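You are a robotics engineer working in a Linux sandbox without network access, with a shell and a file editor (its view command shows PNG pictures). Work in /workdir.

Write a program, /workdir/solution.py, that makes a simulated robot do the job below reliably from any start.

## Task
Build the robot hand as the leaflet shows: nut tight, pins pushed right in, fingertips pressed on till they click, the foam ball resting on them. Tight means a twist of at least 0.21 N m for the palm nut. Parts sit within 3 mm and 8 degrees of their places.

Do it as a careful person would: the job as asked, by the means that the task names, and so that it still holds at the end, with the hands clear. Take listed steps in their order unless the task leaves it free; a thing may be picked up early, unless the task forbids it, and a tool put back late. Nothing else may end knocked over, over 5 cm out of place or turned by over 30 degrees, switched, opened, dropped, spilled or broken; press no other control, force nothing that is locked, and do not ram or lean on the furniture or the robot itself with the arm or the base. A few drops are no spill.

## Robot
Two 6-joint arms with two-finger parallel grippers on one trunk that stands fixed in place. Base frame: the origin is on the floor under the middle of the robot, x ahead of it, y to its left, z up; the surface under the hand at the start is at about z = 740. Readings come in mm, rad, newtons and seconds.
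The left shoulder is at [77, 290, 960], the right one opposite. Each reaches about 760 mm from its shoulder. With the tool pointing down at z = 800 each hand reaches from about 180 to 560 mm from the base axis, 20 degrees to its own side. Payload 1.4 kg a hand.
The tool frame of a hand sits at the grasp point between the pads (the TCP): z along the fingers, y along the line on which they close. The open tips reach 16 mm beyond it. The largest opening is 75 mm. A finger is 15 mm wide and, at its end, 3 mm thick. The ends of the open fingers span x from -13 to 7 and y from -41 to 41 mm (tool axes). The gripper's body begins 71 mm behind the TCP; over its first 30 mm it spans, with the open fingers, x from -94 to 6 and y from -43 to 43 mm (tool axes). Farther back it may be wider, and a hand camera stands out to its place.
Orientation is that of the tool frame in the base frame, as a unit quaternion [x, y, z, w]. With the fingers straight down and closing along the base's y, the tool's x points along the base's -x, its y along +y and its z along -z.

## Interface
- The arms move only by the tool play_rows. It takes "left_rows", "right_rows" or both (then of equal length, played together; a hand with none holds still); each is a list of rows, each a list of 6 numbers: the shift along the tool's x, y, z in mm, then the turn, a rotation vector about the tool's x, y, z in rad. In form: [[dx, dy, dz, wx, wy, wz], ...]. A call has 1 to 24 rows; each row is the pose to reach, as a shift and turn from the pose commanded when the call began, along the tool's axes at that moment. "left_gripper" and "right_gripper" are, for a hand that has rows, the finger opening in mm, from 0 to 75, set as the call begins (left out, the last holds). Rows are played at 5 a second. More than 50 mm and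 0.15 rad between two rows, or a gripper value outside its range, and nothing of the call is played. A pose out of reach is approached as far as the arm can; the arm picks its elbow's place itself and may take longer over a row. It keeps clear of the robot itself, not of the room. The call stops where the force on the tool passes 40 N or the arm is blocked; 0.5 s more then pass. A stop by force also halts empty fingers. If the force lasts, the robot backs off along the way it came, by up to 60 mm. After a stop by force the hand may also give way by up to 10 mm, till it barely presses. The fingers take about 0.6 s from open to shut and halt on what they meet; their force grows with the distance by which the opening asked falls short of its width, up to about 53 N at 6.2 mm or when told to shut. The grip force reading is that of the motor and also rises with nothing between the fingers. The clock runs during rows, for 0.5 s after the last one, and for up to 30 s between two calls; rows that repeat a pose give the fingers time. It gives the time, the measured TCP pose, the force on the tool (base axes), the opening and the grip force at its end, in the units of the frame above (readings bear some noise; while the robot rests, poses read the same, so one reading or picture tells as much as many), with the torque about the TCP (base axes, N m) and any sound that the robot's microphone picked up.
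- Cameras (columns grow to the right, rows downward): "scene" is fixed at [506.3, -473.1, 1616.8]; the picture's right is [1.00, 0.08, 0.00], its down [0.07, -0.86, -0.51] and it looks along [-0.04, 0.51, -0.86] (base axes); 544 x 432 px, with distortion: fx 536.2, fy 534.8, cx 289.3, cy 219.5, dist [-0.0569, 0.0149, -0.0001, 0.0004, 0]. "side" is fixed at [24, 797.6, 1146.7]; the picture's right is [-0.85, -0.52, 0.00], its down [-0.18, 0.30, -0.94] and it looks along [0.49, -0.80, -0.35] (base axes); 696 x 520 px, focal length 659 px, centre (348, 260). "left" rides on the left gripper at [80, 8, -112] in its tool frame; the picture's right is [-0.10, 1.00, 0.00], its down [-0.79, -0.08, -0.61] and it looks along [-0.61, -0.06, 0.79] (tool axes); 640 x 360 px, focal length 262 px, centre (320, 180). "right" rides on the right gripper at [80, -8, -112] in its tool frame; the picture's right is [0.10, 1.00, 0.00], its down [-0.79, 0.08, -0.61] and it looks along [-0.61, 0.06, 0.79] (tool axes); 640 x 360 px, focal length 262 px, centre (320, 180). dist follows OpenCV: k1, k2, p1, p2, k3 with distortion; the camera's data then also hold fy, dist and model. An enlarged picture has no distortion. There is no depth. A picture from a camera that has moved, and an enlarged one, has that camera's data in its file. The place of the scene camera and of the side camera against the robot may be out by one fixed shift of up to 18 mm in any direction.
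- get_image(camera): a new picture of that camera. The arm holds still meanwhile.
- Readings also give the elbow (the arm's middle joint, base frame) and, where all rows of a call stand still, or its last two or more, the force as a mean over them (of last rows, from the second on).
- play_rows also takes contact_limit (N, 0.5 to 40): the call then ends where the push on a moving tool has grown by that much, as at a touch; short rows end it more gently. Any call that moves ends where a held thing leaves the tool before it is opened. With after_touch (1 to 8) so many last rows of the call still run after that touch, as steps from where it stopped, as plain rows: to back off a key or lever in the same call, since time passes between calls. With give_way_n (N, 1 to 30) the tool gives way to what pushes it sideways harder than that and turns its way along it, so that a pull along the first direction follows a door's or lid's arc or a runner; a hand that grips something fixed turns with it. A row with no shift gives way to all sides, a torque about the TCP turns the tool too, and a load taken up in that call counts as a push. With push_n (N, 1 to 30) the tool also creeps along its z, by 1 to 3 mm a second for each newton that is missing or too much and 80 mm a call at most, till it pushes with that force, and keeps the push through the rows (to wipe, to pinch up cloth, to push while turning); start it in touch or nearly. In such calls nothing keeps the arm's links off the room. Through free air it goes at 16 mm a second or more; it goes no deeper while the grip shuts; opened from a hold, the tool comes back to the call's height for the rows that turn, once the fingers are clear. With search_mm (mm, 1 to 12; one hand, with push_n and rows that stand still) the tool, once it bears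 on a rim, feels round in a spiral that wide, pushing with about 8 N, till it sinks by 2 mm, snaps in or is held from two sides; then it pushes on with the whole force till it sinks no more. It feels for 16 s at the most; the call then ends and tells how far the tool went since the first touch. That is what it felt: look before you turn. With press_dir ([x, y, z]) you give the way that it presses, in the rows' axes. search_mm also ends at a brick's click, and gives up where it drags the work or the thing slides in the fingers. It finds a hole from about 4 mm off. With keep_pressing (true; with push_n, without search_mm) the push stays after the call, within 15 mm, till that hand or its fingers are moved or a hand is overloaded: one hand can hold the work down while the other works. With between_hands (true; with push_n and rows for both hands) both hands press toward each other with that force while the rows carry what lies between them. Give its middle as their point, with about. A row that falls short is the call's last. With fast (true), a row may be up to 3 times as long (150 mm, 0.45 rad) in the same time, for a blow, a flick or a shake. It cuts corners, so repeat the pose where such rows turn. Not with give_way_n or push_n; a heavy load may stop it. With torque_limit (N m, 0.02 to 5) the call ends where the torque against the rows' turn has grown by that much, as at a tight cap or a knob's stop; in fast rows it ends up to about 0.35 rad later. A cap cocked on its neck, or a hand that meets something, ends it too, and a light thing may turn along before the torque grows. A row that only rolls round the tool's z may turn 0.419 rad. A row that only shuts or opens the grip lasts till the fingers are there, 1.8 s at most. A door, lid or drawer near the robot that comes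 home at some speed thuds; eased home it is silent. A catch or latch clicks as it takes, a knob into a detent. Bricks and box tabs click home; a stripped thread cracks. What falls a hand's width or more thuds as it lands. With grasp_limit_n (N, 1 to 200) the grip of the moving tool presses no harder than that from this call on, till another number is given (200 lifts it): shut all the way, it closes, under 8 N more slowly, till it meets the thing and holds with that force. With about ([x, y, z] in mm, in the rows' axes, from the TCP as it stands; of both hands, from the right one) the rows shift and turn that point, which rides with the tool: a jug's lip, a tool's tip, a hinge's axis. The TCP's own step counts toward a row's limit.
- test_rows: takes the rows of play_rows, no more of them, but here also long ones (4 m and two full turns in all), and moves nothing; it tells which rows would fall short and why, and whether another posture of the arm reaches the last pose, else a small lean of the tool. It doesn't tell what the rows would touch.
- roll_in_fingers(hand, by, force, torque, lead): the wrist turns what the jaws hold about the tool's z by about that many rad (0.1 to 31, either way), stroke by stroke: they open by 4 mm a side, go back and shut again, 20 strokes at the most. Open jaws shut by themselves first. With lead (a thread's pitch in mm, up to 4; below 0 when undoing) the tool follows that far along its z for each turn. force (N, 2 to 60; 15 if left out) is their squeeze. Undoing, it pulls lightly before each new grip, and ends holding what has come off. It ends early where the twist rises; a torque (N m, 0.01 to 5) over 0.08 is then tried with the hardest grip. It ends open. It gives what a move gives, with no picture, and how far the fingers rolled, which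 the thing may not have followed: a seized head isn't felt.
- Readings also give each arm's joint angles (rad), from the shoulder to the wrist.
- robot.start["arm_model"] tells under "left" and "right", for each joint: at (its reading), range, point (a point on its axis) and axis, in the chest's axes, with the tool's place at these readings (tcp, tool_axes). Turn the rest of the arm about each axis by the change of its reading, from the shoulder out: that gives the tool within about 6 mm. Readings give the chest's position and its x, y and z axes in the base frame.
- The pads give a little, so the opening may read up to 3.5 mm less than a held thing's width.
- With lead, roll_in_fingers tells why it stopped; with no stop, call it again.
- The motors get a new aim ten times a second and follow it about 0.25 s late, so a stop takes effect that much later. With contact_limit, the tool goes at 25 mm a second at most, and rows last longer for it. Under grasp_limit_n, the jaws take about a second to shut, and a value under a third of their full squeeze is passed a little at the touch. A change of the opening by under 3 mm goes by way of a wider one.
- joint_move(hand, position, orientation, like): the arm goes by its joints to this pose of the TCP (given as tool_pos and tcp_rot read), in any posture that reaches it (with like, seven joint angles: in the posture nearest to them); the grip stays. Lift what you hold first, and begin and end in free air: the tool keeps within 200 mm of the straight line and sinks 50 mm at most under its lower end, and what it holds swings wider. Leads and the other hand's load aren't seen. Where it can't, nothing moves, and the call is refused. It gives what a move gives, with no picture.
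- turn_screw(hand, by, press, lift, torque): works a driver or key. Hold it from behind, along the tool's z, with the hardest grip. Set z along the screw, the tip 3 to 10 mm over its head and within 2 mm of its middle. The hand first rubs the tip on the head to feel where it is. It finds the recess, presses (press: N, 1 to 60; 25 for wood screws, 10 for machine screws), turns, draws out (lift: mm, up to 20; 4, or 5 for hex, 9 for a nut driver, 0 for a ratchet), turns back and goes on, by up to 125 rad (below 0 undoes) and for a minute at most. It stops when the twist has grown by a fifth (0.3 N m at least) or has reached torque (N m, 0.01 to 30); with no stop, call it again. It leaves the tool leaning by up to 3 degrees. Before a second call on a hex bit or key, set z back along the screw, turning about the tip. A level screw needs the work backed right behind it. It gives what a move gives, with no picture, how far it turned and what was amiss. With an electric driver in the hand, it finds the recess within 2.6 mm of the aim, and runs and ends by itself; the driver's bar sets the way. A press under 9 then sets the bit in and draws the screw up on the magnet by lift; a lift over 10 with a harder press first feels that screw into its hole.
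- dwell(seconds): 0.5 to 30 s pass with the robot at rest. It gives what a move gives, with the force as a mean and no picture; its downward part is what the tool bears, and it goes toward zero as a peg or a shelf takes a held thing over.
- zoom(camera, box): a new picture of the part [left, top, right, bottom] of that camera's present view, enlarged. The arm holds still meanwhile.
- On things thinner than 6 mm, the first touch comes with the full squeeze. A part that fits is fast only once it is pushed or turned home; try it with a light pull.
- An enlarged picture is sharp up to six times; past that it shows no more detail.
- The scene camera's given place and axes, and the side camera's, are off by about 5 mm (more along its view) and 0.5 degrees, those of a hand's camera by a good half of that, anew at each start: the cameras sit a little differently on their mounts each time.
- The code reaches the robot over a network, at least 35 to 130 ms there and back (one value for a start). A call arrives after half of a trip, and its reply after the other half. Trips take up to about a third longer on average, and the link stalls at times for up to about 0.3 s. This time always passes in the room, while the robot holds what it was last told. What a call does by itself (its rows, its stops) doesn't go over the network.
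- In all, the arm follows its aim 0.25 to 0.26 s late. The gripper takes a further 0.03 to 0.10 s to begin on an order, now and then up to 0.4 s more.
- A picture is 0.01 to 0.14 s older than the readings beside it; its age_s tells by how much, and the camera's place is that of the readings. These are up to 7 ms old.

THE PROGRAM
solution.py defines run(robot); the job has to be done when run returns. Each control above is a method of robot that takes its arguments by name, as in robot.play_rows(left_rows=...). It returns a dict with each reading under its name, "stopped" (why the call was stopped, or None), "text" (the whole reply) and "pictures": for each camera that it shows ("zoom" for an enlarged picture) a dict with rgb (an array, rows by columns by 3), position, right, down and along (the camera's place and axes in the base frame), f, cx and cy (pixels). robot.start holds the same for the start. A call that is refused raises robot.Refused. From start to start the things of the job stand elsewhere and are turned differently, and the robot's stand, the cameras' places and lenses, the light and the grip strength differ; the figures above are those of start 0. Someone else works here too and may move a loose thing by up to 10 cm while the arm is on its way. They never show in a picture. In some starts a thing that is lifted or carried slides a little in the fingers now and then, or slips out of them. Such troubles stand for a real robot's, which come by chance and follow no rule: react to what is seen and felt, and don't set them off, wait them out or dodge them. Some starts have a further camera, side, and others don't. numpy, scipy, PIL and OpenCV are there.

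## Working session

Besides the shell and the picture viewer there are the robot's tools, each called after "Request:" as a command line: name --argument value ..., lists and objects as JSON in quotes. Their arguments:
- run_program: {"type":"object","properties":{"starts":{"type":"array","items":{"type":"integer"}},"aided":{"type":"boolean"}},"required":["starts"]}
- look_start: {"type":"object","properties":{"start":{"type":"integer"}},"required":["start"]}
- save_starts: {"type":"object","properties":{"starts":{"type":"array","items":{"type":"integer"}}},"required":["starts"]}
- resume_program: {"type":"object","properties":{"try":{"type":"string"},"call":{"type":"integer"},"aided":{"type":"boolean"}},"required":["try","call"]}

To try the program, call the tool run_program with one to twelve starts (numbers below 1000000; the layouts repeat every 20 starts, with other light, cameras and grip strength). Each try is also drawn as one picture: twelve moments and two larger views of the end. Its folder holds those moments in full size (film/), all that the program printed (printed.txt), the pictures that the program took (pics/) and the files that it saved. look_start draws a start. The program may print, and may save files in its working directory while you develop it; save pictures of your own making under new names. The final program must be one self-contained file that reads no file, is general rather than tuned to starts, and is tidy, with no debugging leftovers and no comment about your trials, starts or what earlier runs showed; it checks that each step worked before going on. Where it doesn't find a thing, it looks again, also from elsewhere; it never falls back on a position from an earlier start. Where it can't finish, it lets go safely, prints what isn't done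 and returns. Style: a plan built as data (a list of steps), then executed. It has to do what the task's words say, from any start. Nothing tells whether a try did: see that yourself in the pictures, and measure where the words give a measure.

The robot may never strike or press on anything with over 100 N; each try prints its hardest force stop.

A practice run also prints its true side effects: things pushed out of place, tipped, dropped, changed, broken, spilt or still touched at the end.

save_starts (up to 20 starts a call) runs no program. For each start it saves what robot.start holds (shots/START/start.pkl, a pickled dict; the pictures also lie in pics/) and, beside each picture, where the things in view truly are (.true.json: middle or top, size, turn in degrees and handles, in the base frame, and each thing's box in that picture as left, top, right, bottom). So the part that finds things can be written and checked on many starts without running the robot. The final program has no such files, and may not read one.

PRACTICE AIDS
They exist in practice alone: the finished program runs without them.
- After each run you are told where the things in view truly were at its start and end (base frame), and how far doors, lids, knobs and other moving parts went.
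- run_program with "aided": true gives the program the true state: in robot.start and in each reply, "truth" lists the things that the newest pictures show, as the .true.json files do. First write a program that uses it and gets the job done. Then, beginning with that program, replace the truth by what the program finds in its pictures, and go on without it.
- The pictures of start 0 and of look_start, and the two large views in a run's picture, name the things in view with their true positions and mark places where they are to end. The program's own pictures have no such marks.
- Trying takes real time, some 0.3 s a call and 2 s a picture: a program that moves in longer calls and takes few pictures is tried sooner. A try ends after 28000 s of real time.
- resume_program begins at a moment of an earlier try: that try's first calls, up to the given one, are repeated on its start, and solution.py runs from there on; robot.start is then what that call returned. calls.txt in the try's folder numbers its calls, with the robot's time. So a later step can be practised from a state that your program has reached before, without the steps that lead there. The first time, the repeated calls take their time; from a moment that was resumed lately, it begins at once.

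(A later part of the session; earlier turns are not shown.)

```bash
cd /workdir && cat src/e_arm.py src/f_find.py src/g_reach.py
```

```text
# ---------------------------------------------------------------- one arm and its camera

NO_LOAD = np.zeros(6)


class Setback(Exception):
    """Something went wrong that a fresh attempt may put right."""


class Astray(Setback):
    """A part is not where it should be."""

    def __init__(self, text, part):
        super().__init__(text)
        self.part = part


def wrench(force=(0, 0, 0), torque=(0, 0, 0)):
    return np.r_[force, torque].astype(float)


def zoom_box(picture, T, centre, radius):
    """The part of a camera's picture that shows a ball of this radius."""
    height, width = picture["rgb"].shape[:2]
    x, y, depth = carry(inv(T), centre)
    scale = picture["f"] / max(depth, 30)
    half = np.array([width / height, 1]) * np.clip(radius * scale, height / 12, height / 2)
    middle = np.clip([picture["cx"] + x * scale, picture["cy"] + y * scale], half, (width, height) - half)
    return [int(round(value)) for value in (*(middle - half), *(middle + half))]


class Arm:
    """Moves in true poses. The errors are the joints' zeros, their sag, and the shift and tilt of the foot."""
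    SPRINGS = np.array([80, 80, 80, 10, 10, 10.0])
    USUAL = np.r_[np.zeros(6), 0, 0.015, 0.01, 0.07, 0.05, 0, np.zeros(6)]
    SCATTER = np.r_[np.full(6, 0.06), 0, 0.02, 0.02, 0.04, 0.04, 0, 10, 10, 5, 0.012, 0.012, 0]

    def __init__(self, robot, side):
        self.robot, self.side, self.lens = robot, side, robot.start["pictures"][side]
        self.chain = Chain(robot.start["arm_model"][side], np.array(robot.start["chest position"]))
        self.errors, self.sightings, self.earlier = self.USUAL, [], []
        self.note(robot.start)
        self.sent, self.goal, self.lead = self.read, self.T, np.zeros(6)
        self.mounts = [to_row(inv(self.read) @ camera_pose(self.lens))]
        self.camera = from_row(self.mounts[0])
        self.held, self.grip, self.load = None, None, NO_LOAD
        self.retreat, self.clear, self.halted = None, 75.0, False

    def note(self, reply):
        self.reply = reply
        self.read = pose(Rotation.from_quat(reply[f"{self.side}_tcp_rot"]).as_matrix(), reply[f"{self.side}_tool_pos"])
        self.width = reply[f"{self.side}_grip_width"]

    @property
    def q(self):
        q = self.chain.inverse(self.read)
        return np.array(self.reply[f"{self.side}_joint angles"])[Chain.USED] if np.isnan(q).any() else q

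    @property
    def T(self):
        return self.true(self.q)

    def _footing(self, errors):
        return shift(*self.chain.points[0]) @ from_row(errors[12:]) @ shift(*-self.chain.points[0])

    def _levers(self, q):
        return -self.chain.jacobian(q, (-44, 0, -110))[2]

    def true(self, q):
        """Where the tool is when the joints read q."""
        return self._footing(self.errors) @ self.chain.forward(q + self.errors[:6] + self.errors[6:12] * self._levers(q))

    def rough_joints(self, poses):
        return self.chain.inverse(inv(self._footing(self.errors)) @ poses) - self.errors[:6]

    def slack(self, poses):
        return self.chain.slack(self.rough_joints(poses))

    def joints(self, T):
        """What the joints read when the tool is at T."""
        q = self.rough_joints(T)
        if np.isnan(q).any():
            raise Setback(f"out of the {self.side} arm's reach")
        return q - self.errors[6:12] * self._levers(q)

    def learn(self, T):
        """Takes in that the tool truly is at T now. Sightings from an earlier place may lie a little off together."""
        self.sightings.append((self.q, self._levers(self.q), inv(T)))

        def misses(shares):
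            errors = self.USUAL + shares[:18] * self.SCATTER
            footing = self._footing(errors)
            places = (self.sightings, footing), (self.earlier, standing(*shares[18:] * (12, 12, 0.02), 0) @ footing)
            rows = [to_row(back @ foot @ self.chain.forward(q + errors[:6] + errors[6:12] * levers))
                    for sightings, foot in places for q, levers, back in sightings]
            return np.r_[np.ravel(rows / np.repeat([0.5, 0.0025], 3)), shares]

        self.errors = self.USUAL + least_squares(misses, np.zeros(21), method="lm").x[:18] * self.SCATTER
        self.goal = self.true(self.chain.inverse(self.sent) - self.lead)

    def play(self, path, opening=None, **options):
        """Plays a path of joint angles. Any stop but one on torque is a setback."""
        poses, last = [], self.sent
        for q in path:
            T = self.chain.forward(q)
            count = int(max(np.divide(gap(last, T), (48, 0.145)))) + 1
            poses += [blend(last, T, (k + 1) / count) for k in range(count)]
            last = T
        if opening is not None:
            options[f"{self.side}_gripper"] = float(np.clip(opening, 0, 75))
        for chunk in np.array_split(poses or [self.sent], max(1, -(-len(poses) // 24))):
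            rows = [to_row(inv(self.sent) @ T).tolist() for T in chunk]
            self.note(self.robot.play_rows(**{f"{self.side}_rows": rows}, **options))
            self.sent = chunk[-1]
            if self.reply["stopped"] or "out of reach" in self.reply["text"]:
                self.goal, self.lead, self.load = self.T, np.zeros(6), self.burden()
                self.sent, self.halted = self.chain.forward(self.q + self.strain(self.q, self.load)), True
                if "torque_limit" not in options:
                    raise Setback(f"the {self.side} arm {self.reply['stopped'] or 'fell short'}")
                return

    def set_jaws(self, opening, squeeze=200.0):
        self.play([], opening, grasp_limit_n=squeeze)

    def burden(self):
        return wrench(EZ * self.held.kind.weight) if self.held else NO_LOAD

    def strain(self, q, load):
        """How far the soft joints have to be led to bear a force and torque at the TCP."""
        return self.chain.jacobian(q).T @ load / self.SPRINGS if load.any() else 0.0

    def follow(self, poses, load=None, **options):
        """Goes through true poses, a row each, while the load that the tool bears changes to load."""
        loads = np.linspace(self.load, self.load if load is None else load, len(poses) + 1)[1:]
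        path = [q + self.lead + self.strain(q, part) for q, part in zip(map(self.joints, poses), loads)]
        self.goal, self.load = poses[-1], loads[-1]
        self.play(path, **options)

    def glide(self, T, step=12.0, rows=1, **options):
        """Goes in a straight line, at most step mm a row."""
        count = max(rows, int(max(np.divide(gap(self.goal, T), (step, step / 120)))) + 1)
        self.follow([blend(self.goal, T, (k + 1) / count) for k in range(count)], **options)

    def settle(self, T, within=1.0, step=12.0):
        """Goes to T and leads the joints against their friction till the readings agree."""
        if T is not self.goal:
            self.glide(T, step)
        for _ in range(3):
            if gap(self.T, T)[0] < within:
                break
            self.lead = np.clip(self.lead + 0.7 * (self.joints(T) - self.q), -0.03, 0.03)
            self.follow([T])

    def back_off(self):
        """Leaves close quarters for the pose of retreat; with no part held, eases off and opens first."""
        if self.retreat is not None:
            if not self.held:
                self.lead = np.zeros(6)
                self.follow([self.T] * 3, NO_LOAD)
                self.set_jaws(self.clear)
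            retreat, self.retreat = self.retreat, None
            self.glide(retreat, load=self.burden())

    def sweep(self, path, opening=None):
        """Travels along a path of joint angles."""
        self.lead, self.goal = np.zeros(6), self.true(path[-1])
        self.play([q + self.strain(q, self.load) for q in path], opening)
        if self.halted and not self.held:
            self.halted = False
            if max(np.divide(gap(self.sent, self.read), (6, 0.03))) > 1:
                self.sent = self.read
                self.play(path[-1:])

    def look(self, centre=None, radius=None):
        """A view from the hand, enlarged round a point if one is given."""
        if centre is None:
            picture = self.robot.get_image(camera=self.side)["pictures"][self.side]
        else:
            box = zoom_box(self.lens, self.T @ self.camera, centre, radius)
            picture = self.robot.zoom(camera=self.side, box=box)["pictures"]["zoom"]
        self.note(self.reply)
        self.mounts.append(to_row(inv(self.read) @ camera_pose(picture)))
        self.read = camera_pose(picture) @ inv(from_row(np.median(self.mounts[:9], axis=0)))
        return View(picture, self.T @ self.camera)

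    def find_camera(self):
        """Measures how the camera sits on the gripper from the jaws' outlines."""
        fit = Fit(EYE, doubt(EYE, self.camera, 2.5, 0.2))
        for opening in (75, 45, 15):
            self.set_jaws(opening)
            view, shape = self.look(self.T[:3, 3], 32), jaws(self.width)
            view.T = self.camera
            start = fit.T if fit.count else slide(view, shape, [EYE], reach=8)[0]
            fit = refine([(view, ())], shape, fit, start)
        self.camera = inv(fit.T) @ self.camera


# ---------------------------------------------------------------- finding parts anywhere in a picture

CELL = 3.0
GRID = np.moveaxis(np.mgrid[140:950:CELL, -600:750:CELL], 0, -1)


def shadow(view, shape, T=EYE, swell=0.0):
    """The pixels that a shape covers, with a rim of swell mm."""
    mask = np.zeros(view.rgb.shape[:2], np.uint8)
    for _, points in shape.solids:
        hull = cv2.convexHull(np.int32(np.clip(view.project(carry(T, points)), -2e4, 2e4).round()))
        cv2.fillConvexPoly(mask, hull, 1)
        if swell:
            cv2.polylines(mask, [hull], True, 1, int(np.clip(2 * swell * view.scale(carry(T, points[0])), 1, 99)))
    return mask > 0


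def from_above(view, mask, z):
    """A mask of pixels as it falls on the cells of a level plane."""
    pixels = view.project(np.dstack([GRID, np.full(GRID.shape[:2], z)]))
    return sample(np.float32(mask), pixels) * view.holds(pixels)


def spots(view, kind, z, count=12):
    """The places on a level where patches of a part's colours and size stand out from the table."""
    inner = from_above(view, np.isin(view.colours, list(kind.colours)), z)
    outer = from_above(view, np.isin(view.colours, (GREEN, WOOD, KNOWN)), z)
    size = min(kind.radius, 1.3 * np.sqrt(len(kind.skin))) / CELL
    strength = cv2.GaussianBlur(inner, (0, 0), 0.45 * size) * cv2.GaussianBlur(outer, (0, 0), 1.3 * size) ** 2
    for _ in range(count):
        cell = np.unravel_index(strength.argmax(), strength.shape)
        if strength[cell] < 0.02:
            return
        yield np.r_[GRID[cell], z]
        strength[np.linalg.norm(GRID - GRID[cell], axis=2) < size * CELL] = 0


def likeness(view, kind, T):
    """How well the colours in and round a part's outline agree with this pose."""
    body, seen = shadow(view, kind.shape, T), view.colours != KNOWN
    for cover in holders(kind, T):
        seen &= ~shadow(view, cover)
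    inside, rim = view.colours[body & seen], view.colours[shadow(view, kind.shape, T, 6) & ~body & seen]
    if len(inside) <= 0.3 * body.sum() or not len(rim) or not view.holds(view.project(carry(T, kind.middle))):
        return 0.0
    coloured = min(1, *(np.mean(inside == colour) / least for colour, least in kind.colours.items() if least))
    filled = min(1, np.mean(inside != GREEN) / (1 - kind.gloss))
    return coloured * filled ** 2 * np.sqrt(1 - np.isin(rim, list(kind.colours)).mean())


def holders(kind, T):
    """The rack's holder, for a finger that stands in one."""
    return [Shape().add(HOLDER, T)] if kind is FINGER and T[2, 2] > 0.9 and T[2, 3] < TABLE + 20 else []


def find(view, kind, rests, screens=(), height=2.0):
    """The best match in all of a picture for a part that rests in one of these ways."""
    best = Fit(EYE, None)
    for rest in rests:
        for place in spots(view, kind, TABLE + carry(rest, kind.middle)[2]):
            near = view.crop(place, 1.5 * kind.radius + 8)
            grain = max(0.5 + kind.radius / 60, 0.8 / view.scale(place))
            poses = slide(near, kind.shape, kind.resting(rest, place, 8 * DEG), screens, 5 + 0.5 * kind.radius, grain, True)
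            ranks = [likeness(near, kind, T) * 0.985 ** k for k, T in enumerate(poses)]
            for T in (poses[k] for k in np.argsort(ranks)[:-4:-1] if ranks[k] > max(0.25, best.score)):
                prior = Fit(T, doubt(T, shift(*place), (10, 10, height), (height / 3, height / 3, 10)))
                fit = refine([(near, [*screens, *holders(kind, T)])], kind.shape, prior, reach=3 * grain)
                fit.score *= likeness(near, kind, fit.T)
                best = max(best, fit, key=lambda f: f.score)
    return best


# ---------------------------------------------------------------- reach, room and routes

FAR = 30.0


def room(arm, shape, T, cloud):
    """The free space, up to FAR, between a cloud of balls and the arm with this shape at its tool."""
    local, points = carry(inv(T), cloud[:, :3]), shape.points()
    pad = FAR + cloud[:, 3:]
    near = ((local > points.min(0) - pad) & (local < points.max(0) + pad)).all(1)
    free = (shape.distance(local[near]) - cloud[near, 3]).min() if near.any() else FAR
    high = cloud[cloud[:, 2] > TABLE + 90]
    links = arm.chain.links(arm.rough_joints(T))
    elbow, knuckle = (carry(links[j], arm.chain.points[j]) for j in (2, 3))
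    along = np.clip((high[:, :3] - knuckle) @ unit(elbow - knuckle), 0, arm.chain.fore)
    beside = np.linalg.norm(high[:, :3] - knuckle - np.outer(along, unit(elbow - knuckle)), axis=1) - high[:, 3]
    above = carry(T, points[points[:, 2] < -40])[:, 2].min() - TABLE
    return min(FAR, free, above, beside.min(initial=np.inf) - 45)


@dataclass
class Hold:
    """An arm that has a part, at one of its like poses, in a grasp."""
    arm: Arm
    grasp: Grasp
    T: np.ndarray
    opening: float
    cost: float


def efforts(ways, poses, out):
    """How awkward each (arm, grasp) is with a part at each pose, coming and going along out."""
    table = []
    for arm, grasp in ways:
        tools = poses @ grasp.tool
        q = arm.rough_joints(tools)
        tools[..., :3, 3] += out
        slack = np.minimum(arm.chain.slack(q), arm.slack(tools))
        bend = ((q - (arm.chain.low + arm.chain.high) / 2)[..., 4:] ** 2) @ (0.2, 0.03)
        square = np.abs((tools[..., :3, 1] * unit(out)).sum(-1)) < 0.2
        cost = grasp.cost / 2 + 8 * np.maximum(0.25 - slack, 0) ** 2 + bend
        table.append(np.where(square & (slack > 0.03), cost, np.inf))
    return np.array(table)


class Site:
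    """The holds on a part at any of some poses, for each (arm, grasp)."""

    def __init__(self, ways, poses, out, cloud):
        self.ways, self.poses, self.out, self.cloud = ways, poses, out, cloud
        self.efforts, self.known = efforts(ways, poses, out), {}

    def best(self, way):
        """The best hold of a way that leaves room, or None."""
        if way not in self.known:
            self.known[way] = None
            for k in np.argsort(self.efforts[way]):
                if self.efforts[way, k] < self.cost(way):
                    self._try(way, k)
        return self.known[way]

    def cost(self, way):
        return self.best(way).cost if self.best(way) else np.inf

    def choice(self):
        return self.best(min(range(len(self.ways)), key=self.cost))

    def _try(self, way, k):
        arm, grasp = self.ways[way]
        for play, penalty in ((20, 0), (9, 0.15)):
            shape, free = gripper(grasp.width + play), FAR
            for share in (0, 0.25, 0.55, 1):
                if free > 1:
                    free = min(free, room(arm, shape, shift(*self.out * share) @ self.poses[k] @ grasp.tool, self.cloud))
            cost = self.efforts[way, k] + penalty + 0.03 * max(7 - free, 0) ** 2
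            if free > 1 and cost < self.cost(way):
                self.known[way] = Hold(arm, grasp, self.poses[k], grasp.width + play, cost)
            if free > 5:
                break


def transfer(source, target):
    """The least cost of taking a part from one site to another in one grasp, and the two holds."""
    bounds = source.efforts.min(1) + target.efforts.min(1)
    found = np.inf, None, None
    for way in np.argsort(bounds):
        if bounds[way] < found[0] and source.best(way) and source.cost(way) + target.cost(way) < found[0]:
            found = source.cost(way) + target.cost(way), source.best(way), target.best(way)
    return found


def relay(source, target, stops):
    """The like for a way over one of the stops, where the grasp or the arm changes; gives the first leg."""
    between = efforts(source.ways, stops, source.out).min(2)
    bounds = sum((between.T + [site.cost(way) for way in range(len(site.ways))]).min(1) for site in (source, target))
    found = np.inf, None, None
    for tries, k in enumerate(np.argsort(bounds)[:60]):
        if bounds[k] + 0.02 * tries >= found[0]:
            break
        stop = Site(source.ways, stops[k], source.out, source.cloud)
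        first, take, leave = transfer(source, stop)
        if first + transfer(stop, target)[0] < found[0]:
            found = first + transfer(stop, target)[0], take, leave
    return found


def paced(arm, stops, step):
    """Rows of joint angles through the stops, gentle at both ends."""
    fine = np.vstack([np.linspace(a, b, 8, endpoint=False) for a, b in zip(stops, stops[1:])] + [stops[-1]])
    poses = [arm.chain.forward(q) for q in fine]
    marks = np.cumsum([0] + [max(np.divide(gap(a, b), (step, 0.14))) + 1e-6 for a, b in zip(poses, poses[1:])])
    speeds = np.r_[0.4, 0.8, np.ones(max(0, int(marks[-1] - 1.5))), 0.8, 0.4, 0.1]
    wanted = np.cumsum(speeds) / speeds.sum() * marks[-1]
    return np.array([np.interp(wanted, marks, angles) for angles in fine.T]).T


def route(arm, goal, shape, cloud, step=36.0):
    """A path of joint angles to goal that keeps clear: straight, or higher and nearer to the arm's foot."""
    ends = [arm.goal, goal]
    end_room = [room(arm, shape, T, cloud) for T in ends]

    def raised(T, rise, draw):
        inward = np.r_[unit(arm.chain.foot - T[:2, 3]), 0]
        moved = shift(*inward * min(draw, max(np.linalg.norm(arm.chain.foot - T[:2, 3]) - 250, 0)) + EZ * rise) @ T
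        leaning = spun(moved, moved[:3, 3], np.cross(EZ, inward), range(0, 70, 4))
        return next((M for M in leaning if arm.slack(M) > min(0, arm.slack(T) - 0.01)), T)

    def shortfall(T):
        wanted = min(20, *(free - 1.5 + 0.1 * gap(T, end)[0] for free, end in zip(end_room, ends)))
        return max(0.0, wanted - room(arm, shape, T, cloud))

    top = max(T[2, 3] for T in ends)
    detours = sorted(product((0, 40, 80, 130, 190), (0, -60, 70, 150)), key=lambda d: np.abs(d).sum())
    tried = []
    for rise, draw in detours:
        sides = [[raised(T, share * (top + rise - T[2, 3]), drawn) for share, drawn in ((0.7, 0), (1, draw))] for T in ends]
        stops = [arm.joints(T) for T in (ends[0], *sides[0], *sides[1][::-1], goal)]
        lack = max(shortfall(arm.true(q)) for q in paced(arm, stops, 18.0))
        tried.append((lack, stops))
        if lack == 0:
            break
    lack, stops = min(tried, key=lambda pair: pair[0])
    if lack > 14:
        raise Setback(f"no clear way for the {arm.side} arm")
    return paced(arm, stops, step)
```

```bash
cd /workdir && cat src/h_bench.py src/j_plan.py
```

```text
# ---------------------------------------------------------------- what lies on the table

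GOOD, FOUND = 0.45, 0.33


@dataclass(eq=False)
class Part:
    kind: Kind
    T: np.ndarray
    built: bool = False

    @property
    def centre(self):
        return carry(self.T, self.kind.middle)


def joined(parts):
    """One shape of several parts, in the frame of the first."""
    shape = Shape()
    for part in parts:
        shape.add(part.kind.shape, inv(parts[0].T) @ part.T)
    return shape


def balls(centres, radius):
    return np.c_[centres, np.full(len(centres), float(radius))]


def inland(mask):
    """How far each cell lies inside a mask."""
    return CELL * cv2.distanceTransform(np.uint8(mask), cv2.DIST_L2, 5)


def largest(mask):
    labels = cv2.connectedComponents(np.uint8(mask))[1]
    return mask & (labels == np.bincount(labels[mask], minlength=1).argmax())


class Bench:
    """Keeps the places of the parts, of the free table and of the things round them."""

    def __init__(self, arms):
        self.parts, self.margin = [], np.zeros(GRID.shape[:2])
        feet = np.array([arm.chain.points[0] for arm in arms])
        self.board = feet.mean(0) + (80, 0, -15)
        board = self.board + corners((-80, -30), np.arange(-380, 381, 20), (-30, -85))
        self.fixtures = np.vstack([balls(board, 30), *(balls(feet + EZ * rise, 56) for rise in (10, 60, 110))])

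    def sort(self, kind, built=False):
        return [p for p in self.parts if p.kind is kind and p.built == built]

    def missing(self, kind):
        return kind.count - sum(p.kind is kind for p in self.parts)

    @property
    def base(self):
        return self.sort(BASE, built=True)[0]

    @property
    def built(self):
        return [p for p in self.parts if p.built]

    @property
    def body(self):
        """The wrist base and the parts that sit on it without play."""
        return [p for kind in (BASE, MOTOR, PLATE, NUT, PIN) for p in self.sort(kind, built=True)]

    def extent(self):
        """The middle and the radius of what is built."""
        top = joined([self.base, *self.built]).points()[:, 2].max()
        return carry(self.base.T, EZ * 0.45 * top), np.hypot(55, 0.45 * top)

    def move(self, part, T):
        """Gives a part a new pose; what is built together moves together."""
        change = T @ inv(part.T)
        for other in self.built if part.built else [part]:
            other.T = change @ other.T

    def cloud(self, *without):
        skins = [balls(carry(p.T, p.kind.skin), 0 if p.built else 2) for p in self.parts if p not in without]
        return np.vstack([self.fixtures, *skins])

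    def screens(self, view, centre, radius, *without):
        """The shapes of the parts that may stand before a ball of this radius."""
        sight = unit(view.T[:3, 3] - centre)
        found = []
        for part in self.parts:
            apart = part.centre - centre - max((part.centre - centre) @ sight, 0) * sight
            if np.linalg.norm(apart) < radius + part.kind.radius:
                found += holders(part.kind, part.T)
                if part not in without:
                    found.append(Shape().add(part.kind.shape, part.T, 1.5 if part.kind is FINGER and part.built else 0))
        return found

    def measure(self, arm, view, parts, prior, reach=2.5, guesses=None):
        """Fits some parts as one body to a view from a hand; gives the pose of the first."""
        shape = joined(parts)
        points = carry(prior.T, shape.points())
        radius = np.linalg.norm(points - points.mean(0), axis=1).max()
        screens = [*self.screens(view, points.mean(0), radius, *parts), Shape().add(jaws(arm.width), arm.T)]
        fits = [refine([(view, screens)], shape, prior)]
        if reach > 2.5:
            grain = 0.5 + radius / 100
            starts = slide(view, shape, guesses or [prior.T], screens, reach, grain, level=parts[0] is not arm.held)
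            fits += [refine([(view, screens)], shape, prior, start, 3 * grain) for start in starts[:2]]
        return max(fits, key=lambda fit: fit.score - 0.003 * gap(fit.T, prior.T)[0])

    def discover(self, view, kinds, tumbled=False):
        """Looks all over a view for the parts that are missing; tells whether all are found."""
        for part in self.parts:
            view.colours[shadow(view, part.kind.shape, part.T, 3)] = KNOWN
        for kind in kinds:
            while self.missing(kind):
                screens = [Shape().add(p.kind.shape, p.T) for p in self.parts if p.kind.radius > 24]
                fit = find(view, kind, kind.rests if tumbled else kind.rests[:1], screens)
                if fit.score < FOUND:
                    break
                view.colours[shadow(view, kind.shape, fit.T, 1)] = KNOWN
                part = Part(kind, fit.T, kind is BASE)
                if all(np.linalg.norm(p.centre - part.centre) > 15 for p in self.sort(kind)):
                    self.parts.append(part)
        return not any(map(self.missing, kinds))

    def rediscover(self, view):
        """Looks all over a view for what is built."""
        whole = replace(BASE, shape=joined([self.base, *(p for p in self.built if p.kind is not BASE)]), fold=1, gloss=0.25)
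        fit = find(view, whole, whole.rests)
        if fit.score > FOUND:
            self.move(self.base, fit.T)
        return fit.score > FOUND

    def chart(self, view):
        """Maps the free table, the leaflet that leans back on it and the yellow bin."""
        for part in self.parts:
            view.colours[shadow(view, part.kind.shape, part.T, 4)] = DARK if part.kind in (FINGER, BALL) else GREEN

        def patches(colour, size):
            cells = np.uint8(from_above(view, view.colours == colour, TABLE) > 0.5)
            cells = cv2.morphologyEx(cells, cv2.MORPH_CLOSE, np.ones((size, size)))
            return cv2.morphologyEx(cells, cv2.MORPH_OPEN, np.ones((size + 4, size + 4))) > 0

        free = largest(patches(GREEN, 3))
        top = cv2.fillConvexPoly(np.uint8(free), cv2.convexHull(cv2.findNonZero(np.uint8(free))), 1)
        covered = (inland(top) > 15) & ~free
        leaflet = largest(patches(LIGHT, 9) & covered) * np.minimum(1.9 * inland(~free), 340)
        columns = np.dstack([GRID, np.maximum(leaflet, patches(BRASS, 9) * 130)])[::4, ::4].reshape(-1, 3)
        stacks = [(x, y, TABLE + z) for x, y, high in columns for z in np.arange(high, max(high - 50, 0), -14)]
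        self.fixtures = np.vstack([self.fixtures, balls(np.reshape(stacks, (-1, 3)), 7)])
        self.margin = inland(free)

    def free_places(self, radius, cloud):
        """Places on the table with this much room round them."""
        places = GRID[::7, ::7][self.margin[::7, ::7] > radius]
        return places[(cdist(places, cloud[::3, :2]) - cloud[::3, 3]).min(1) > radius]


# ---------------------------------------------------------------- where to build

ROUND = [turn(EZ * k * THIRD) for k in range(3)]
CUP, DECK, PALM, CRADLE = shift(23, 0, 30), shift(z=72), shift(z=8), shift(z=102)
SOCKET, EYELET = shift(53, 0, 7.2), shift(53, -14.5, 21) @ QUARTER @ FLAT


def site_costs(handler, places, yaws):
    """How awkward the job is with the wrist base at each place and yaw, and which parts are in the way there."""
    bench, arms = handler.bench, handler.arms
    decks = np.array([standing(*place, yaw) @ DECK for place in places for yaw in yaws])
    hand = np.vstack([PLATE.skin, *(carry(third @ SOCKET, FINGER.skin) for third in ROUND)])
    hull = gripper(40).skin(16)

    def seating(options, seat, out):
        homes, cramped = np.array([decks @ third @ seat for third in ROUND]), []
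        for grasp in options:
            shape, tools = gripper(grasp.width + 9), (grasp.tool, shift(*out) @ grasp.tool)
            points = np.vstack([carry(T, hull) for T in tools])
            points = points[carry(homes[0, 0], points)[:, 2] < bench.board[2] + 5]
            rear = (homes[:, :len(yaws), 0, :3] @ points.T).min(2, initial=0)
            cramped.append((homes[..., 0, 3] + np.tile(rear, len(places)) < bench.board[0] + 12)
                           | any(shape.distance(carry(inv(seat @ T), hand)).min() < 2 for T in tools))
        table = efforts(list(product(arms, options)), homes, homes[..., :3, :3] @ out)
        return np.where(cramped * len(arms), np.inf, table)

    def picking(part):
        radius, height = (72, 115) if part.kind in (MOTOR, PLATE, NUT) else (84, 200)
        source = handler.source(part)
        table = np.full((len(source.ways), len(places)), np.inf)
        for way, k in np.argwhere(source.efforts < 1):
            if k % 3 == 0 or part.kind.fold < 24:
                points = carry(source.poses[k] @ source.ways[way][1].tool, hull)
                clear = cdist(places, points[points[:, 2] < TABLE + height, :2]).min(1) > radius
                table[way, clear] = np.minimum(table[way, clear], max(source.efforts[way, k], source.cost(way)))
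        table[:, cdist(places, carry(part.T, part.kind.skin)[:, :2]).min(1) < 76] = np.inf
        return table

    sockets = seating(FINGER.grasps, SOCKET, 54 * EZ)
    fingers = np.array([(np.repeat(picking(f), len(yaws), 1)[:, None] + sockets).min(0) for f in bench.sort(FINGER)])
    hops = (sockets[:, :, None] + sockets[:, None]).min(0)
    fingers = np.minimum(fingers, (fingers[:, :, None] + hops).min(1) + DETOUR)
    costs = np.min([fingers[order, range(3)].sum(0) for order in permutations(range(3))], axis=0)
    costs += seating(PIN.grasps, EYELET, 58 * EZ).min(0).sum(0)
    costs += np.minimum(seating(CLAMPS, EYELET, HOVER * EX).min(0), 3).sum(0) / 2
    strokes = efforts([(arm, NUT.grasps[0]) for arm in arms], decks[::len(yaws), None] @ PALM @ NUT.turns, (HOVER + 10) * EZ)
    sweep = np.isfinite(strokes).sum(2).max(0)
    blocked = {p: np.isinf(picking(p).min(0)) for p in bench.parts if p.kind not in (BASE, FINGER)}
    extra = np.where(sweep > 8, 0.15 * np.maximum(15 - sweep, 0), np.inf) + 0.2 * sum(blocked.values())
    return costs.reshape(len(places), -1) + extra[:, None], blocked


# ---------------------------------------------------------------- the job

@dataclass(eq=False)
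class Step:
    """An action of the Builder. Most concern a named part of a kind, which has its seat on a named host."""
    text: str
    action: callable
    name: str = None
    kind: Kind = None
    host: str = None
    seat: np.ndarray = None


class Builder(Handler):
    ATTEMPTS = 7

    def __init__(self, robot, plan):
        super().__init__(robot)
        self.todo, self.named = list(plan), {}

    def home(self, step):
        return self.named[step.host].T @ step.seat

    def wake(self, step):
        for arm in self.arms:
            arm.find_camera()
        view = self.overview()
        fit = find(view, BASE, BASE.rests, height=12)
        if fit.score > FOUND:
            self.scene = view.T = shift(z=TABLE - fit.T[2, 3]) @ view.T
        self.bench.discover(view, KINDS)
        self.bench.chart(view)

    def take_bearings(self, step):
        self.muster([BASE])
        base = self.named[BASE.name] = self.bench.base
        base.T = standing(*base.centre[:2], heading(base.T[:3, 0]))
        for arm in sorted(self.arms, key=lambda a: a not in self.out):
            self.calibrate(arm)

    def count_parts(self, step):
        self.muster(KINDS)

    def set_base(self, step):
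        """Stands the wrist base where both arms can work all round it, and clears that place first."""
        self.muster(KINDS)
        bench, base = self.bench, self.bench.base
        places = GRID[::7, ::7][bench.margin[::7, ::7] > 78]
        places = np.vstack([base.T[:2, 3], places[(places[:, 0] > 300) & (np.linalg.norm(places, axis=1) < 600)]])
        yaws = heading(base.T[:3, 0]) + np.arange(0, THIRD, 10 * DEG)
        costs, blocked = site_costs(self, places, yaws)
        costs += 0.001 * np.linalg.norm(places - places[0], axis=1)[:, None]
        costs[0, 0] -= 0.4
        place, yaw = np.unravel_index(costs.argmin(), costs.shape)
        site = standing(*places[place], yaws[yaw])
        for part in (p for p in blocked if blocked[p][place]):
            self.put_aside(part, balls(carry(site, Shape().round((82, 0), (82, 190)).skin(12)), 2))
        if place or yaw:
            self.put_down(self.fetch(base, lambda _: Site(self.ways(BASE.grasps), site @ BASE.turns, EZ * HOVER, bench.cloud(base))))

    def target(self, step, part):
        home, kind = self.home(step), step.kind
        return Site(self.ways(kind.grasps), home @ kind.turns, home[:3, 2] * (kind.depth + 30), self.bench.cloud(part))

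    def cost(self, step, part):
        return transfer(self.source(part), self.target(step, part))[0]

    def others(self, step):
        return [s for s in self.todo if s is not step and s.kind is step.kind and s.action is step.action]

    def choose(self, step):
        """The loose part for a step that leaves good ones for the like steps to come."""
        self.muster([step.kind])
        parts, steps = self.bench.sort(step.kind), [step, *self.others(step)]
        costs = np.minimum([[self.cost(s, part) for s in steps] for part in parts], 9)
        costs[:, 0] = [-99 if gap(part.T, self.home(step))[0] < 20 else 1.01 * cost for part, cost in zip(parts, costs[:, 0])]
        return parts[min(permutations(range(len(parts))), key=lambda order: costs[order, range(len(steps))].sum())[0]]

    def number_sockets(self, step):
        """Lets the socket that is easiest to reach come last, so that it can serve as a stop for the other fingers."""
        self.muster([FINGER])
        costs = [min(self.cost(s, part) for part in self.bench.sort(FINGER)) for s in self.todo if s.kind is FINGER]
        plate = self.named[PLATE.name]
        plate.T = plate.T @ ROUND[np.argmin(costs) - 2]

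    def mount_finger(self, step):
        """Mounts a finger; if no one grasp serves, it is first stood in a free socket and gripped anew."""
        if step.name not in self.named and self.others(step):
            part = self.choose(step)
            detours = {stop: self.cost(stop, part) + transfer(self.target(stop, part), self.target(step, part))[0]
                       for stop in self.others(step)}
            stop = min(detours, key=detours.get)
            if detours[stop] + DETOUR < self.cost(step, part):
                self.mount(stop, part)
                self.named.pop(stop.name).built = False
        self.mount(step)

    def mount(self, step, part=None):
        """Puts a part in its seat, and looks whether it is there."""
        if step.name not in self.named:
            part = part or self.choose(step)
            hold = self.fetch(part, partial(self.target, step))
            arm, tool = hold.arm, self.insert(hold, self.named[step.host], step.seat)
            part.T, part.built, arm.held, self.named[step.name] = arm.T @ arm.grip.T, True, None, part
            if step.kind is TIP:
                self.click(arm, tool)
            arm.back_off()
        if self.offset(step) > step.kind.stages[-1][1] + 1:
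            self.named.pop(step.name).built = False
            raise Setback(f"the {step.name} is not in its seat")

    def offset(self, step):
        part = self.named[step.name]
        return self.inspect((self.out or self.arms)[0], part, nearest_like(part.kind, self.home(step), part.T))

    def click(self, arm, tool):
        for push in range(6, 31, 3):
            arm.glide(tool, rows=2, load=wrench(-EZ * push))
            if "click" in arm.reply.get("heard", ""):
                return

    def tighten(self, step):
        nut = self.named[step.name]
        source = self.source(nut, NUT.grasps[:1])
        ways = [way for way in range(len(source.ways)) if source.best(way)]
        if not ways:
            raise Setback("no hand gets at the nut")
        hold = source.best(max(ways, key=lambda way: np.isfinite(source.efforts[way]).sum()))
        self.reach_for(nut, replace(hold, opening=36))
        self.screw(hold.arm, nut, max((inv(self.home(step)) @ nut.T)[2, 3], 0))
        hold.arm.retreat = shift(z=HOVER - 15) @ hold.arm.T
        hold.arm.back_off()
        if self.offset(step) > 1.5:
            raise Setback("the nut is not down on the plate")

    def clamp(self, step):
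        """Squeezes a pin right in, with one jaw on its head and one behind its socket."""
        pin = self.named[step.name]
        hold = Site(self.ways(CLAMPS), self.home(step)[None], EZ * HOVER, self.bench.cloud(pin)).choice()
        if hold:
            self.reach_for(pin, replace(hold, opening=75))
            hold.arm.set_jaws(0, 25)
            hold.arm.back_off()
        if self.offset(step) > 1.2:
            raise Setback(f"the {step.name} is not right in")

    def withdraw(self, step):
        for arm in self.arms:
            self.park(arm)

    def recover(self, setback):
        """Gets the hands clear and empty, and looks for what has gone astray."""
        for arm in self.arms:
            if arm.held and arm.width < 4:
                setback, arm.held = Astray("dropped", arm.held), None
                setback.part.T = arm.T
            arm.back_off()
        if isinstance(setback, Astray) and setback.part.built:
            self.search(self.bench.rediscover, setback.part.centre)
        elif isinstance(setback, Astray):
            self.bench.parts.remove(setback.part)
            self.muster([setback.part.kind], setback.part.centre)
        else:
            self.shunned.append(self.way)
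        for arm in self.arms:
            if arm.held:
                self.put_aside(arm.held)

    def work(self):
        """Does the steps in turn, each again after a setback; gives the last setback if one cannot be done."""
        setback, attempts = None, 0
        while self.todo and attempts < self.ATTEMPTS:
            try:
                if setback:
                    self.recover(setback)
                self.todo[0].action(self, self.todo[0])
                self.todo, self.shunned, setback, attempts = self.todo[1:], [], None, 0
            except (Setback, self.robot.Refused) as error:
                print(f"{self.todo[0].text}: {error}")
                setback, attempts = error, attempts + 1
        return setback


def make_plan():
    def mounting(name, kind, host, seat, action=Builder.mount):
        return Step(f"put the {name} on the {host}", action, name, kind, host, seat)

    thirds = list(zip(("first", "second", "third"), ROUND))
    nut = mounting(NUT.name, NUT, PLATE.name, PALM)
    pins = [mounting(f"{nth} pin", PIN, PLATE.name, third @ EYELET) for nth, third in thirds]
    return [
        Step("look over the table", Builder.wake),
        Step("take the arms' bearings", Builder.take_bearings),
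        Step("count the parts", Builder.count_parts),
        Step("stand the wrist base within reach", Builder.set_base),
        Step("take the arms' bearings there", Builder.take_bearings),
        *(mounting(f"{nth} motor", MOTOR, BASE.name, third @ CUP) for nth, third in thirds),
        mounting(PLATE.name, PLATE, BASE.name, DECK),
        nut,
        replace(nut, text="tighten the palm nut", action=Builder.tighten),
        Step("number the sockets", Builder.number_sockets),
        *(mounting(f"{nth} finger", FINGER, PLATE.name, third @ SOCKET, Builder.mount_finger) for nth, third in thirds),
        *(s for pin in pins for s in (pin, replace(pin, text=f"push the {pin.name} right in", action=Builder.clamp))),
        *(mounting(f"{nth} fingertip", TIP, f"{nth} finger", PEG) for nth, _ in thirds),
        mounting(BALL.name, BALL, PLATE.name, CRADLE),
        Step("take the hands away", Builder.withdraw),
    ]


def run(robot):
    builder = Builder(robot, make_plan())
    setback = builder.work()
    if builder.todo:
        for action in (builder.recover, builder.withdraw):
            with suppress(Setback, robot.Refused):
                action(setback)
        print("Not done: " + "; ".join(step.text for step in builder.todo))
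    else:
        print("The hand is built.")
```

```bash
cd /workdir && cat src/i_work.py
```

```text
# ---------------------------------------------------------------- getting about and looking

LOOKS = ((0, 0, 0), (0, 85, 0), (30, 50, 25), (40, 0, 0), (30, -50, -25), (0, -85, 0), (-25, 0, 0))
LOOKOUTS = ((330, 100), (330, 400), (550, 400), (550, 100))


class Scout:
    """Takes the arms through free air, one at a time, and finds things with the cameras."""

    def __init__(self, robot):
        self.robot, self.arms = robot, [Arm(robot, side) for side in ("left", "right")]
        self.bench, self.out = Bench(self.arms), list(self.arms)
        self.scene = camera_pose(robot.start["pictures"]["scene"])

    def travel(self, arm, T, opening=None):
        for other in self.arms:
            if other is not arm:
                self.park(other)
        self.out = [arm]
        self.fly(arm, T, opening)

    def fly(self, arm, T, opening=None):
        shape = gripper(max(arm.width, opening or 0))
        if arm.held:
            shape.add(arm.held.kind.shape, arm.grip.T)
        arm.sweep(route(arm, T, shape, self.bench.cloud(arm.held)), None if arm.held else opening)
        if arm.held:
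            arm.held.T = arm.T @ arm.grip.T

    def park(self, arm):
        if arm in self.out:
            aside = np.sign(arm.chain.foot[1]) * 80 * DEG
            self.fly(arm, standing(*arm.chain.foot, aside, TABLE + 290) @ shift(240) @ turn(-EY * 25 * DEG) @ DOWN)
            self.out.remove(arm)

    def viewpoint(self, arm, centre, distance, pitch=0, roll=0, lean=0):
        """A pose from which the hand's camera sees a point past the jaws, leaning more if it is far."""
        cloud, sight = self.bench.cloud(arm.held), unit((0, -0.34, 1))
        for more in range(14):
            T = turn(EZ * heading(centre[:2] - arm.chain.foot)) @ turn(-EY * (pitch + 4 * more) * DEG)
            T = T @ turn(EX * lean * DEG) @ DOWN @ turn(EZ * roll * DEG)
            T = shift(*centre) @ T @ shift(*-carry(arm.camera, sight * (distance + 8 * more)))
            if arm.slack(T) > 0.03 and room(arm, gripper(75), T, cloud) >= FAR:
                return T
        return None

    def overview(self):
        for arm in self.arms:
            if not arm.held:
                self.park(arm)
        return View(mosaic(self.robot, "scene", 3), self.scene)

    def glances(self, stations):
        """Wide views from the hands, over each (arm, place) that can be reached."""
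        for arm, place in stations:
            T = self.viewpoint(arm, np.r_[place[:2], TABLE], 400 if arm.held else 340)
            if T is not None:
                with suppress(Setback):
                    self.travel(arm, T, 75)
                    view = View(mosaic(self.robot, arm.side, 2), arm.T @ arm.camera)
                    view.colours[shadow(view, jaws(arm.width), arm.T, 2)] = KNOWN
                    yield view

    def search(self, found, near=None):
        """Looks near a place, then from the scene camera, then from all round, till found(view) holds."""
        close = [(arm, near) for arm in self.out if near is not None]
        around = [(arm, (x, y * np.sign(arm.chain.foot[1]))) for arm in [a for a in self.arms if a.held] or self.arms
                  for x, y in LOOKOUTS]
        return any(map(found, self.glances(close))) or found(self.overview()) or any(map(found, self.glances(around)))

    def muster(self, kinds, near=None):
        """Makes sure that the places of all parts of these kinds are known."""
        if any(map(self.bench.missing, kinds)) and not self.search(lambda v: self.bench.discover(v, kinds, True), near):
            raise Setback("not to be found: " + ", ".join(k.name for k in kinds if self.bench.missing(k)))

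    def calibrate(self, arm):
        """Learns an arm's errors by looking at the wrist base from several sides."""
        base = self.bench.base
        arm.earlier, arm.sightings = arm.sightings or arm.earlier, []
        for distance, look in product((230, 300), LOOKS):
            known = len(arm.sightings + arm.earlier)
            T = self.viewpoint(arm, base.centre, distance + 50 * (known < 2), *look)
            if T is None or distance > 230 and len(arm.sightings) > 5:
                continue
            with suppress(Setback):
                self.travel(arm, T, 75)
                reach = (60, 40, 25)[min(known, 2)]
                view = arm.look(base.centre, 60 + reach)
                eye = view.T[:3, 3]
                for seen in slide(view, BASE.shape, [base.T], reach=reach, grain=2):
                    T = shift(*eye) @ swing(base.centre - eye, carry(seen, BASE.middle) - eye) @ shift(*-eye) @ base.T
                    fit = Fit(T, doubt(T, T, 15, 6))
                    fit = self.bench.measure(arm, view, [base], fit, 10, spun(T, T[:3, 3], T[:3, 2], (0, 4, -4, 8, -8)))
                    for _ in range(2):
                        fit = self.bench.measure(arm, view, [base], Fit(fit.T, doubt(T, T, 15, 6)))
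                    if fit.score > GOOD:
                        arm.learn(base.T @ inv(fit.T) @ arm.T)
        if len(arm.sightings) < 3:
            arm.sightings = []
            self.search(self.bench.rediscover)
            raise Setback(f"the {arm.side} hand does not see the wrist base")

    def locate(self, arm, reach):
        """Measures what is built, from where the hand is; if it has gone, seeks it. Gives the view."""
        bench, (centre, radius) = self.bench, self.bench.extent()
        view = arm.look(centre, radius + reach)
        level = standing(*centre[:2], heading(bench.base.T[:3, 0]))
        prior = Fit(level, doubt(level, shift(*centre), (reach / 2, reach / 2, 2), (0.5, 0.5, reach / 3)))
        guesses = spun(level, centre, EZ, np.linspace(-reach / 2, reach / 2, 5))
        fit = bench.measure(arm, view, bench.body, prior, reach, guesses)
        if fit.count > 25 and fit.score < GOOD - 0.05:
            raise Astray("the hand that is being built is not where it was", bench.base)
        bench.move(bench.base, fit.T)
        return view

    def sight(self, arm, part, known=None):
        """Measures a loose part where it rests, afresh or adding to an earlier fit."""
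        level = shift(*part.centre)
        view = arm.look(part.centre, part.kind.radius + (6 if known else 22))
        if known:
            fit = self.bench.measure(arm, view, [part], Fit(part.T, known.doubt + doubt(part.T, level, 0.5, 0.3)), 4)
        else:
            prior = Fit(part.T, doubt(part.T, level, (15, 15, 3), (1, 1, 10)))
            fit = self.bench.measure(arm, view, [part], prior, 22, spun(part.T, part.centre, EZ, (0, 5, -5)))
        if fit.score < GOOD:
            raise Astray(f"the {part.kind.name} is not where it was", part)
        part.T = fit.T
        return fit

    def inspect(self, arm, part, home):
        """Looks from where it shows best how far a part that was built in stands from home."""
        bench, kind = self.bench, part.kind
        centre, radius = bench.extent()

        def telling(T):
            view = View(arm.lens, T @ arm.camera)
            screens = [*bench.screens(view, part.centre, kind.radius, part), Shape().add(jaws(75), T)]
            return np.sum(Trace(view, kind.shape, home, screens).slopes(home)[:, 2] ** 2)

        poses = [self.viewpoint(arm, centre, 140 + 1.3 * radius, *look) for look in LOOKS]
        for T in sorted((T for T in poses if T is not None), key=telling)[:-4:-1]:
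            self.travel(arm, T, 75)
            seat, part.built = inv(bench.base.T) @ home, False
            try:
                view = self.locate(arm, 20)
            finally:
                part.T = home = bench.base.T @ seat
                part.built = True
            starts = [home @ shift(z=height) for height in np.arange(0, kind.depth + 3, 2)]
            fits = [bench.measure(arm, view, [part], Fit(T, doubt(T, T, (0.4, 0.4, 1.5), 1))) for T in starts]
            fit = max(fits, key=lambda f: f.score)
            if fit.score > GOOD:
                part.T = fit.T
                return (inv(home) @ fit.T)[2, 3]
        return np.inf


# ---------------------------------------------------------------- handling parts

HOVER, DETOUR = 65.0, 0.8
THREAD, PITCH, TIGHT = 8.0, 1.25, 0.3


def nearest_like(kind, T, near):
    """Of the poses of a part that look like T, the one that is turned least from near."""
    spin = heading((inv(T) @ near)[:3, 0])
    return T @ turn(EZ * (spin if kind.fold >= 6 else spin - wrap(spin, 2 * np.pi / kind.fold)))


class Handler(Scout):
    """Picks parts up, puts them down and puts them in their seats."""

    def __init__(self, robot):
        super().__init__(robot)
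        self.way, self.shunned = None, []

    def ways(self, options):
        return [way for way in product(self.arms, options) if way not in self.shunned]

    def source(self, part, options=None):
        return Site(self.ways(options or part.kind.grasps), part.T @ part.kind.turns, EZ * HOVER, self.bench.cloud(part))

    def unblock(self, part):
        """Gives the holds on a part, after putting aside a neighbour that leaves no room for any."""
        source = self.source(part)
        if source.choice() is None:
            for other in (p for p in self.bench.parts if p is not part and not p.built and p.kind is not FINGER):
                hold = Site(source.ways, source.poses, source.out, self.bench.cloud(part, other)).choice()
                if hold and self.source(other).choice():
                    self.put_aside(other, balls(carry(hold.T @ hold.grasp.tool, gripper(hold.opening).skin(12)), 2))
                    return self.source(part)
        return source

    def stops(self, part, cloud):
        """Poses in which a part could be put down nearby, each with its like poses."""
        kind, places = part.kind, self.bench.free_places(part.kind.radius + 22, cloud)
        places = places[np.argsort(np.linalg.norm(places - (part.centre + self.bench.base.centre)[:2] / 2, axis=1))[:70]]
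        if not len(places):
            raise Setback(f"no room to put the {kind.name} down")
        return np.array([T @ kind.turns for place in places for T in kind.resting(kind.rests[0], place, 30 * DEG)])

    def reach_for(self, part, hold):
        """Brings the open jaws round a part, measuring it on the way down."""
        arm, grasp = self.way = hold.arm, hold.grasp
        tool, fit = inv(part.T) @ hold.T @ grasp.tool, None
        self.travel(arm, shift(z=HOVER) @ part.T @ tool, hold.opening)
        arm.retreat, arm.clear = arm.goal, hold.opening
        for height in (18, 0):
            if part.built and part.kind is not BASE:
                self.locate(arm, 6)
            else:
                fit = self.sight(arm, part, fit)
            arm.settle(shift(z=height) @ part.T @ tool, 3 if height else 1.2)
        arm.retreat = shift(z=HOVER) @ arm.goal
        return tool

    def pick(self, part, hold):
        part.T = hold.T
        arm, tool = hold.arm, self.reach_for(part, hold)
        arm.set_jaws(0, part.kind.squeeze)
        if abs(arm.width + 1 - hold.grasp.width) > 3.5:
            raise Setback(f"the jaws missed the {part.kind.name}")
        grip = inv(arm.T) @ part.T
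        pinch = carry(grip @ tool, (0, 0, 9))
        grip = shift(pinch[0], 0, pinch[2]) @ swing((grip @ tool)[:3, 1], EY) @ shift(*-pinch) @ grip
        start, weight = arm.T[2, 3], wrench(EZ * part.kind.weight)
        if part.kind is BASE:
            arm.glide(arm.goal, rows=4, load=0.7 * weight)
            arm.load, arm.retreat = weight, None
        else:
            arm.glide(shift(z=16) @ arm.goal, 6, load=weight)
            if arm.T[2, 3] < start + 6:
                raise Setback(f"the {part.kind.name} does not come up")
        arm.held, arm.grip = part, Fit(grip, doubt(grip, shift(z=9), (0.7, 0.4, 0.7), 0.5))
        arm.back_off()

    def put_down(self, hold):
        arm = hold.arm
        self.travel(arm, shift(z=HOVER) @ hold.T @ inv(arm.grip.T))
        self.check_grip(arm)
        tool, arm.retreat, arm.clear = hold.T @ inv(arm.grip.T), arm.goal, hold.opening
        arm.settle(shift(z=8) @ tool, 2)
        arm.glide(shift(z=-3) @ tool, 2.5, load=NO_LOAD)
        arm.held.T, arm.held = shift(*(arm.T - tool)[:2, 3]) @ hold.T, None
        arm.back_off()

    def put_aside(self, part, *reserved):
        """Moves a part, held or lying, to a place that is free and not reserved."""
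        in_hand = [(arm, Grasp(inv(arm.grip.T), arm.width + 1, 0)) for arm in self.arms if arm.held is part]
        source = None if in_hand else self.unblock(part)
        cloud = np.vstack([self.bench.cloud(part), *reserved])
        site = Site(in_hand or source.ways, self.stops(part, cloud).reshape(-1, 4, 4), EZ * HOVER, cloud)
        take, leave = (None, site.choice()) if in_hand else transfer(source, site)[1:]
        if not leave:
            raise Setback(f"no way to put the {part.kind.name} aside")
        if take:
            self.pick(part, take)
        self.put_down(leave)

    def fetch(self, part, target):
        """Picks a part up in a grasp that suits target(), if need be by way of a stop on the table."""
        for _ in range(4):
            source, seat = self.unblock(part), target(part)
            cost, take, leave = transfer(source, seat)
            if cost > 1.5 and part.kind is not FINGER:
                detour, first, stop = relay(source, seat, self.stops(part, source.cloud))
                if detour + DETOUR < cost:
                    self.pick(part, first)
                    self.put_down(stop)
                    continue
            if take:
                self.pick(part, take)
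                return leave
        self.shunned = []
        raise Setback(f"no grasp takes the {part.kind.name} to its place")

    def check_grip(self, arm):
        """Measures how the part sits between the jaws; it may have slid or turned there."""
        part = arm.held
        part.T = arm.T @ arm.grip.T
        view = arm.look(part.centre, part.kind.radius + 8)

        def measured(shifts, turns, *search):
            prior = Fit(part.T, arm.grip.doubt + doubt(arm.grip.T, shift(z=9), (shifts, 0.3, shifts), (0.5, turns, 0.5)))
            return self.bench.measure(arm, view, [part], prior, *search)

        best = measured(0.7, 1.5)
        if best.score < 0.62:
            slid = measured(5, 15, 12, spun(part.T, carry(arm.T, 9 * EZ), arm.T[:3, 1], range(-24, 25, 6)))
            best = slid if slid.score > best.score + 0.1 else best
        if best.score < GOOD - 0.1:
            raise Setback(f"the {part.kind.name} does not sit right in the jaws")
        part.T, arm.grip = best.T, Fit(inv(arm.T) @ best.T, best.doubt)

    def aim(self, arm, host, seat):
        """Measures the held part and its seat from close by; gives the part's pose at home."""
        self.check_grip(arm)
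        part = arm.held
        mouth = carry(host.T @ seat @ shift(z=part.kind.depth / 2), part.kind.middle * (part.kind is not FINGER))
        view = arm.look(mouth, min(part.kind.radius + 25, 50))
        prior = Fit(host.T, doubt(host.T, shift(*mouth), 0.7, 0.3))
        if host.kind is FINGER:
            prior.doubt += doubt(host.T, host.T @ shift(z=14), 0.2, (0.7, 1, 0.5))
        group = [host, *(p for p in self.bench.body if p is not host and host.kind is not FINGER)]
        fit = self.bench.measure(arm, view, group, prior)
        return nearest_like(part.kind, (fit.T if fit.score > GOOD - 0.05 else host.T) @ seat, part.T)

    def press(self, arm, tool, out, aim, least):
        """Pushes the held part on by one stage, feeling round if it catches; tells whether it got there."""
        goal, across = shift(*out * aim) @ tool, swing(EZ, out)
        arm.glide(goal, 2, load=NO_LOAD)
        spiral = circle(1, 0, np.arange(20)) * 3.5 * np.sin(np.linspace(0, np.pi, 20))[:, None]
        for push, offsets in product(arm.held.kind.pushes, (np.zeros((2, 3)), spiral)):
            arm.follow([shift(*offset) @ goal for offset in carry(across, offsets)], wrench(-out * push))
            if (arm.T - tool)[:3, 3] @ out < least:
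                return True
        return False

    def insert(self, hold, host, seat):
        """Brings the held part before its seat and pushes it in gently; gives the tool's pose at home."""
        arm, part = hold.arm, hold.arm.held
        kind = part.kind
        self.travel(arm, hold.T @ shift(z=kind.depth + 30) @ inv(arm.grip.T))
        arm.retreat, arm.clear = arm.goal, hold.opening
        for nudge in (0, 1.2, -1.2):
            self.check_grip(arm)
            self.locate(arm, 6)
            home = nearest_like(kind, host.T @ seat, part.T)
            arm.settle(home @ shift(z=kind.depth + 13) @ inv(arm.grip.T), 1.5, 8)
            home = self.aim(arm, host, seat)
            out = home[:3, 2]
            tool = shift(*nudge * np.cross(arm.T[:3, 1], out)) @ home @ inv(arm.grip.T)
            arm.settle(shift(*out * (kind.depth + 4)) @ tool, 0.8, 4)
            if all(self.press(arm, tool, out, *stage) for stage in kind.stages):
                self.check_grip(arm)
                if (inv(home) @ part.T)[2, 3] < kind.stages[-1][1] + 1 and angle_between(part.T[:3, 2], out) < 10 * DEG:
                    return tool
            arm.glide(shift(*out * (kind.depth + 25)) @ tool, 4, load=arm.burden())
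        raise Setback(f"the {kind.name} does not go in")

    def screw(self, arm, nut, height):
        """Turns the nut down, stroke by stroke, till it takes a twist of TIGHT more than running free."""
        axis, tool = shift(*nut.T[:3, 3]), shift(z=-height) @ arm.goal

        def at(angle, rise):
            return shift(z=rise) @ axis @ turn(EZ * angle) @ inv(axis) @ tool

        def twist():
            return arm.reply[f"{arm.side}_torque"][2]

        def end(way, angle=0.0):
            while arm.slack(at(angle + way, 4)) > 0.08 and room(arm, gripper(36), at(angle + way, 0), cloud) > 12:
                angle += way
            return angle

        cloud, idle = self.bench.cloud(*self.bench.built), []
        first, last = end(8 * DEG), end(-8 * DEG)
        for _ in range(int(1.6 * THREAD / PITCH * 2 * np.pi / max(first - last, 1)) + 2):
            middle = (first + last) / 2
            angle = heading((arm.T @ inv(at(middle, 0)))[:3, 0]) + middle
            arm.follow([at(a, height + 0.5) for a in np.linspace(angle, first, int(abs(first - angle) / 0.14) + 2)])
            arm.settle(arm.goal, 1.5)
            arm.set_jaws(0)
            stroke = np.linspace(first, last, int((first - last) / 0.14) + 2)
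            heights = np.maximum(height - (first - stroke) * PITCH / (2 * np.pi), 0)
            arm.follow([at(a, h) for a, h in zip(stroke, heights)], wrench(-EZ * 2), torque_limit=0.2)
            height, free = heights[-1], np.median(idle or [0.05])
            if arm.reply["stopped"] or twist() > free + 0.1:
                for _ in range(12):
                    if twist() > free + TIGHT:
                        return
                    further = axis @ turn(-EZ * 3 * DEG) @ inv(axis) @ arm.goal
                    if arm.slack(further) > 0.02:
                        arm.follow([further] * 2)
            else:
                idle.append(twist())
            arm.follow([arm.T], NO_LOAD)
            arm.set_jaws(36)
        raise Setback("the nut does not get tight")
```

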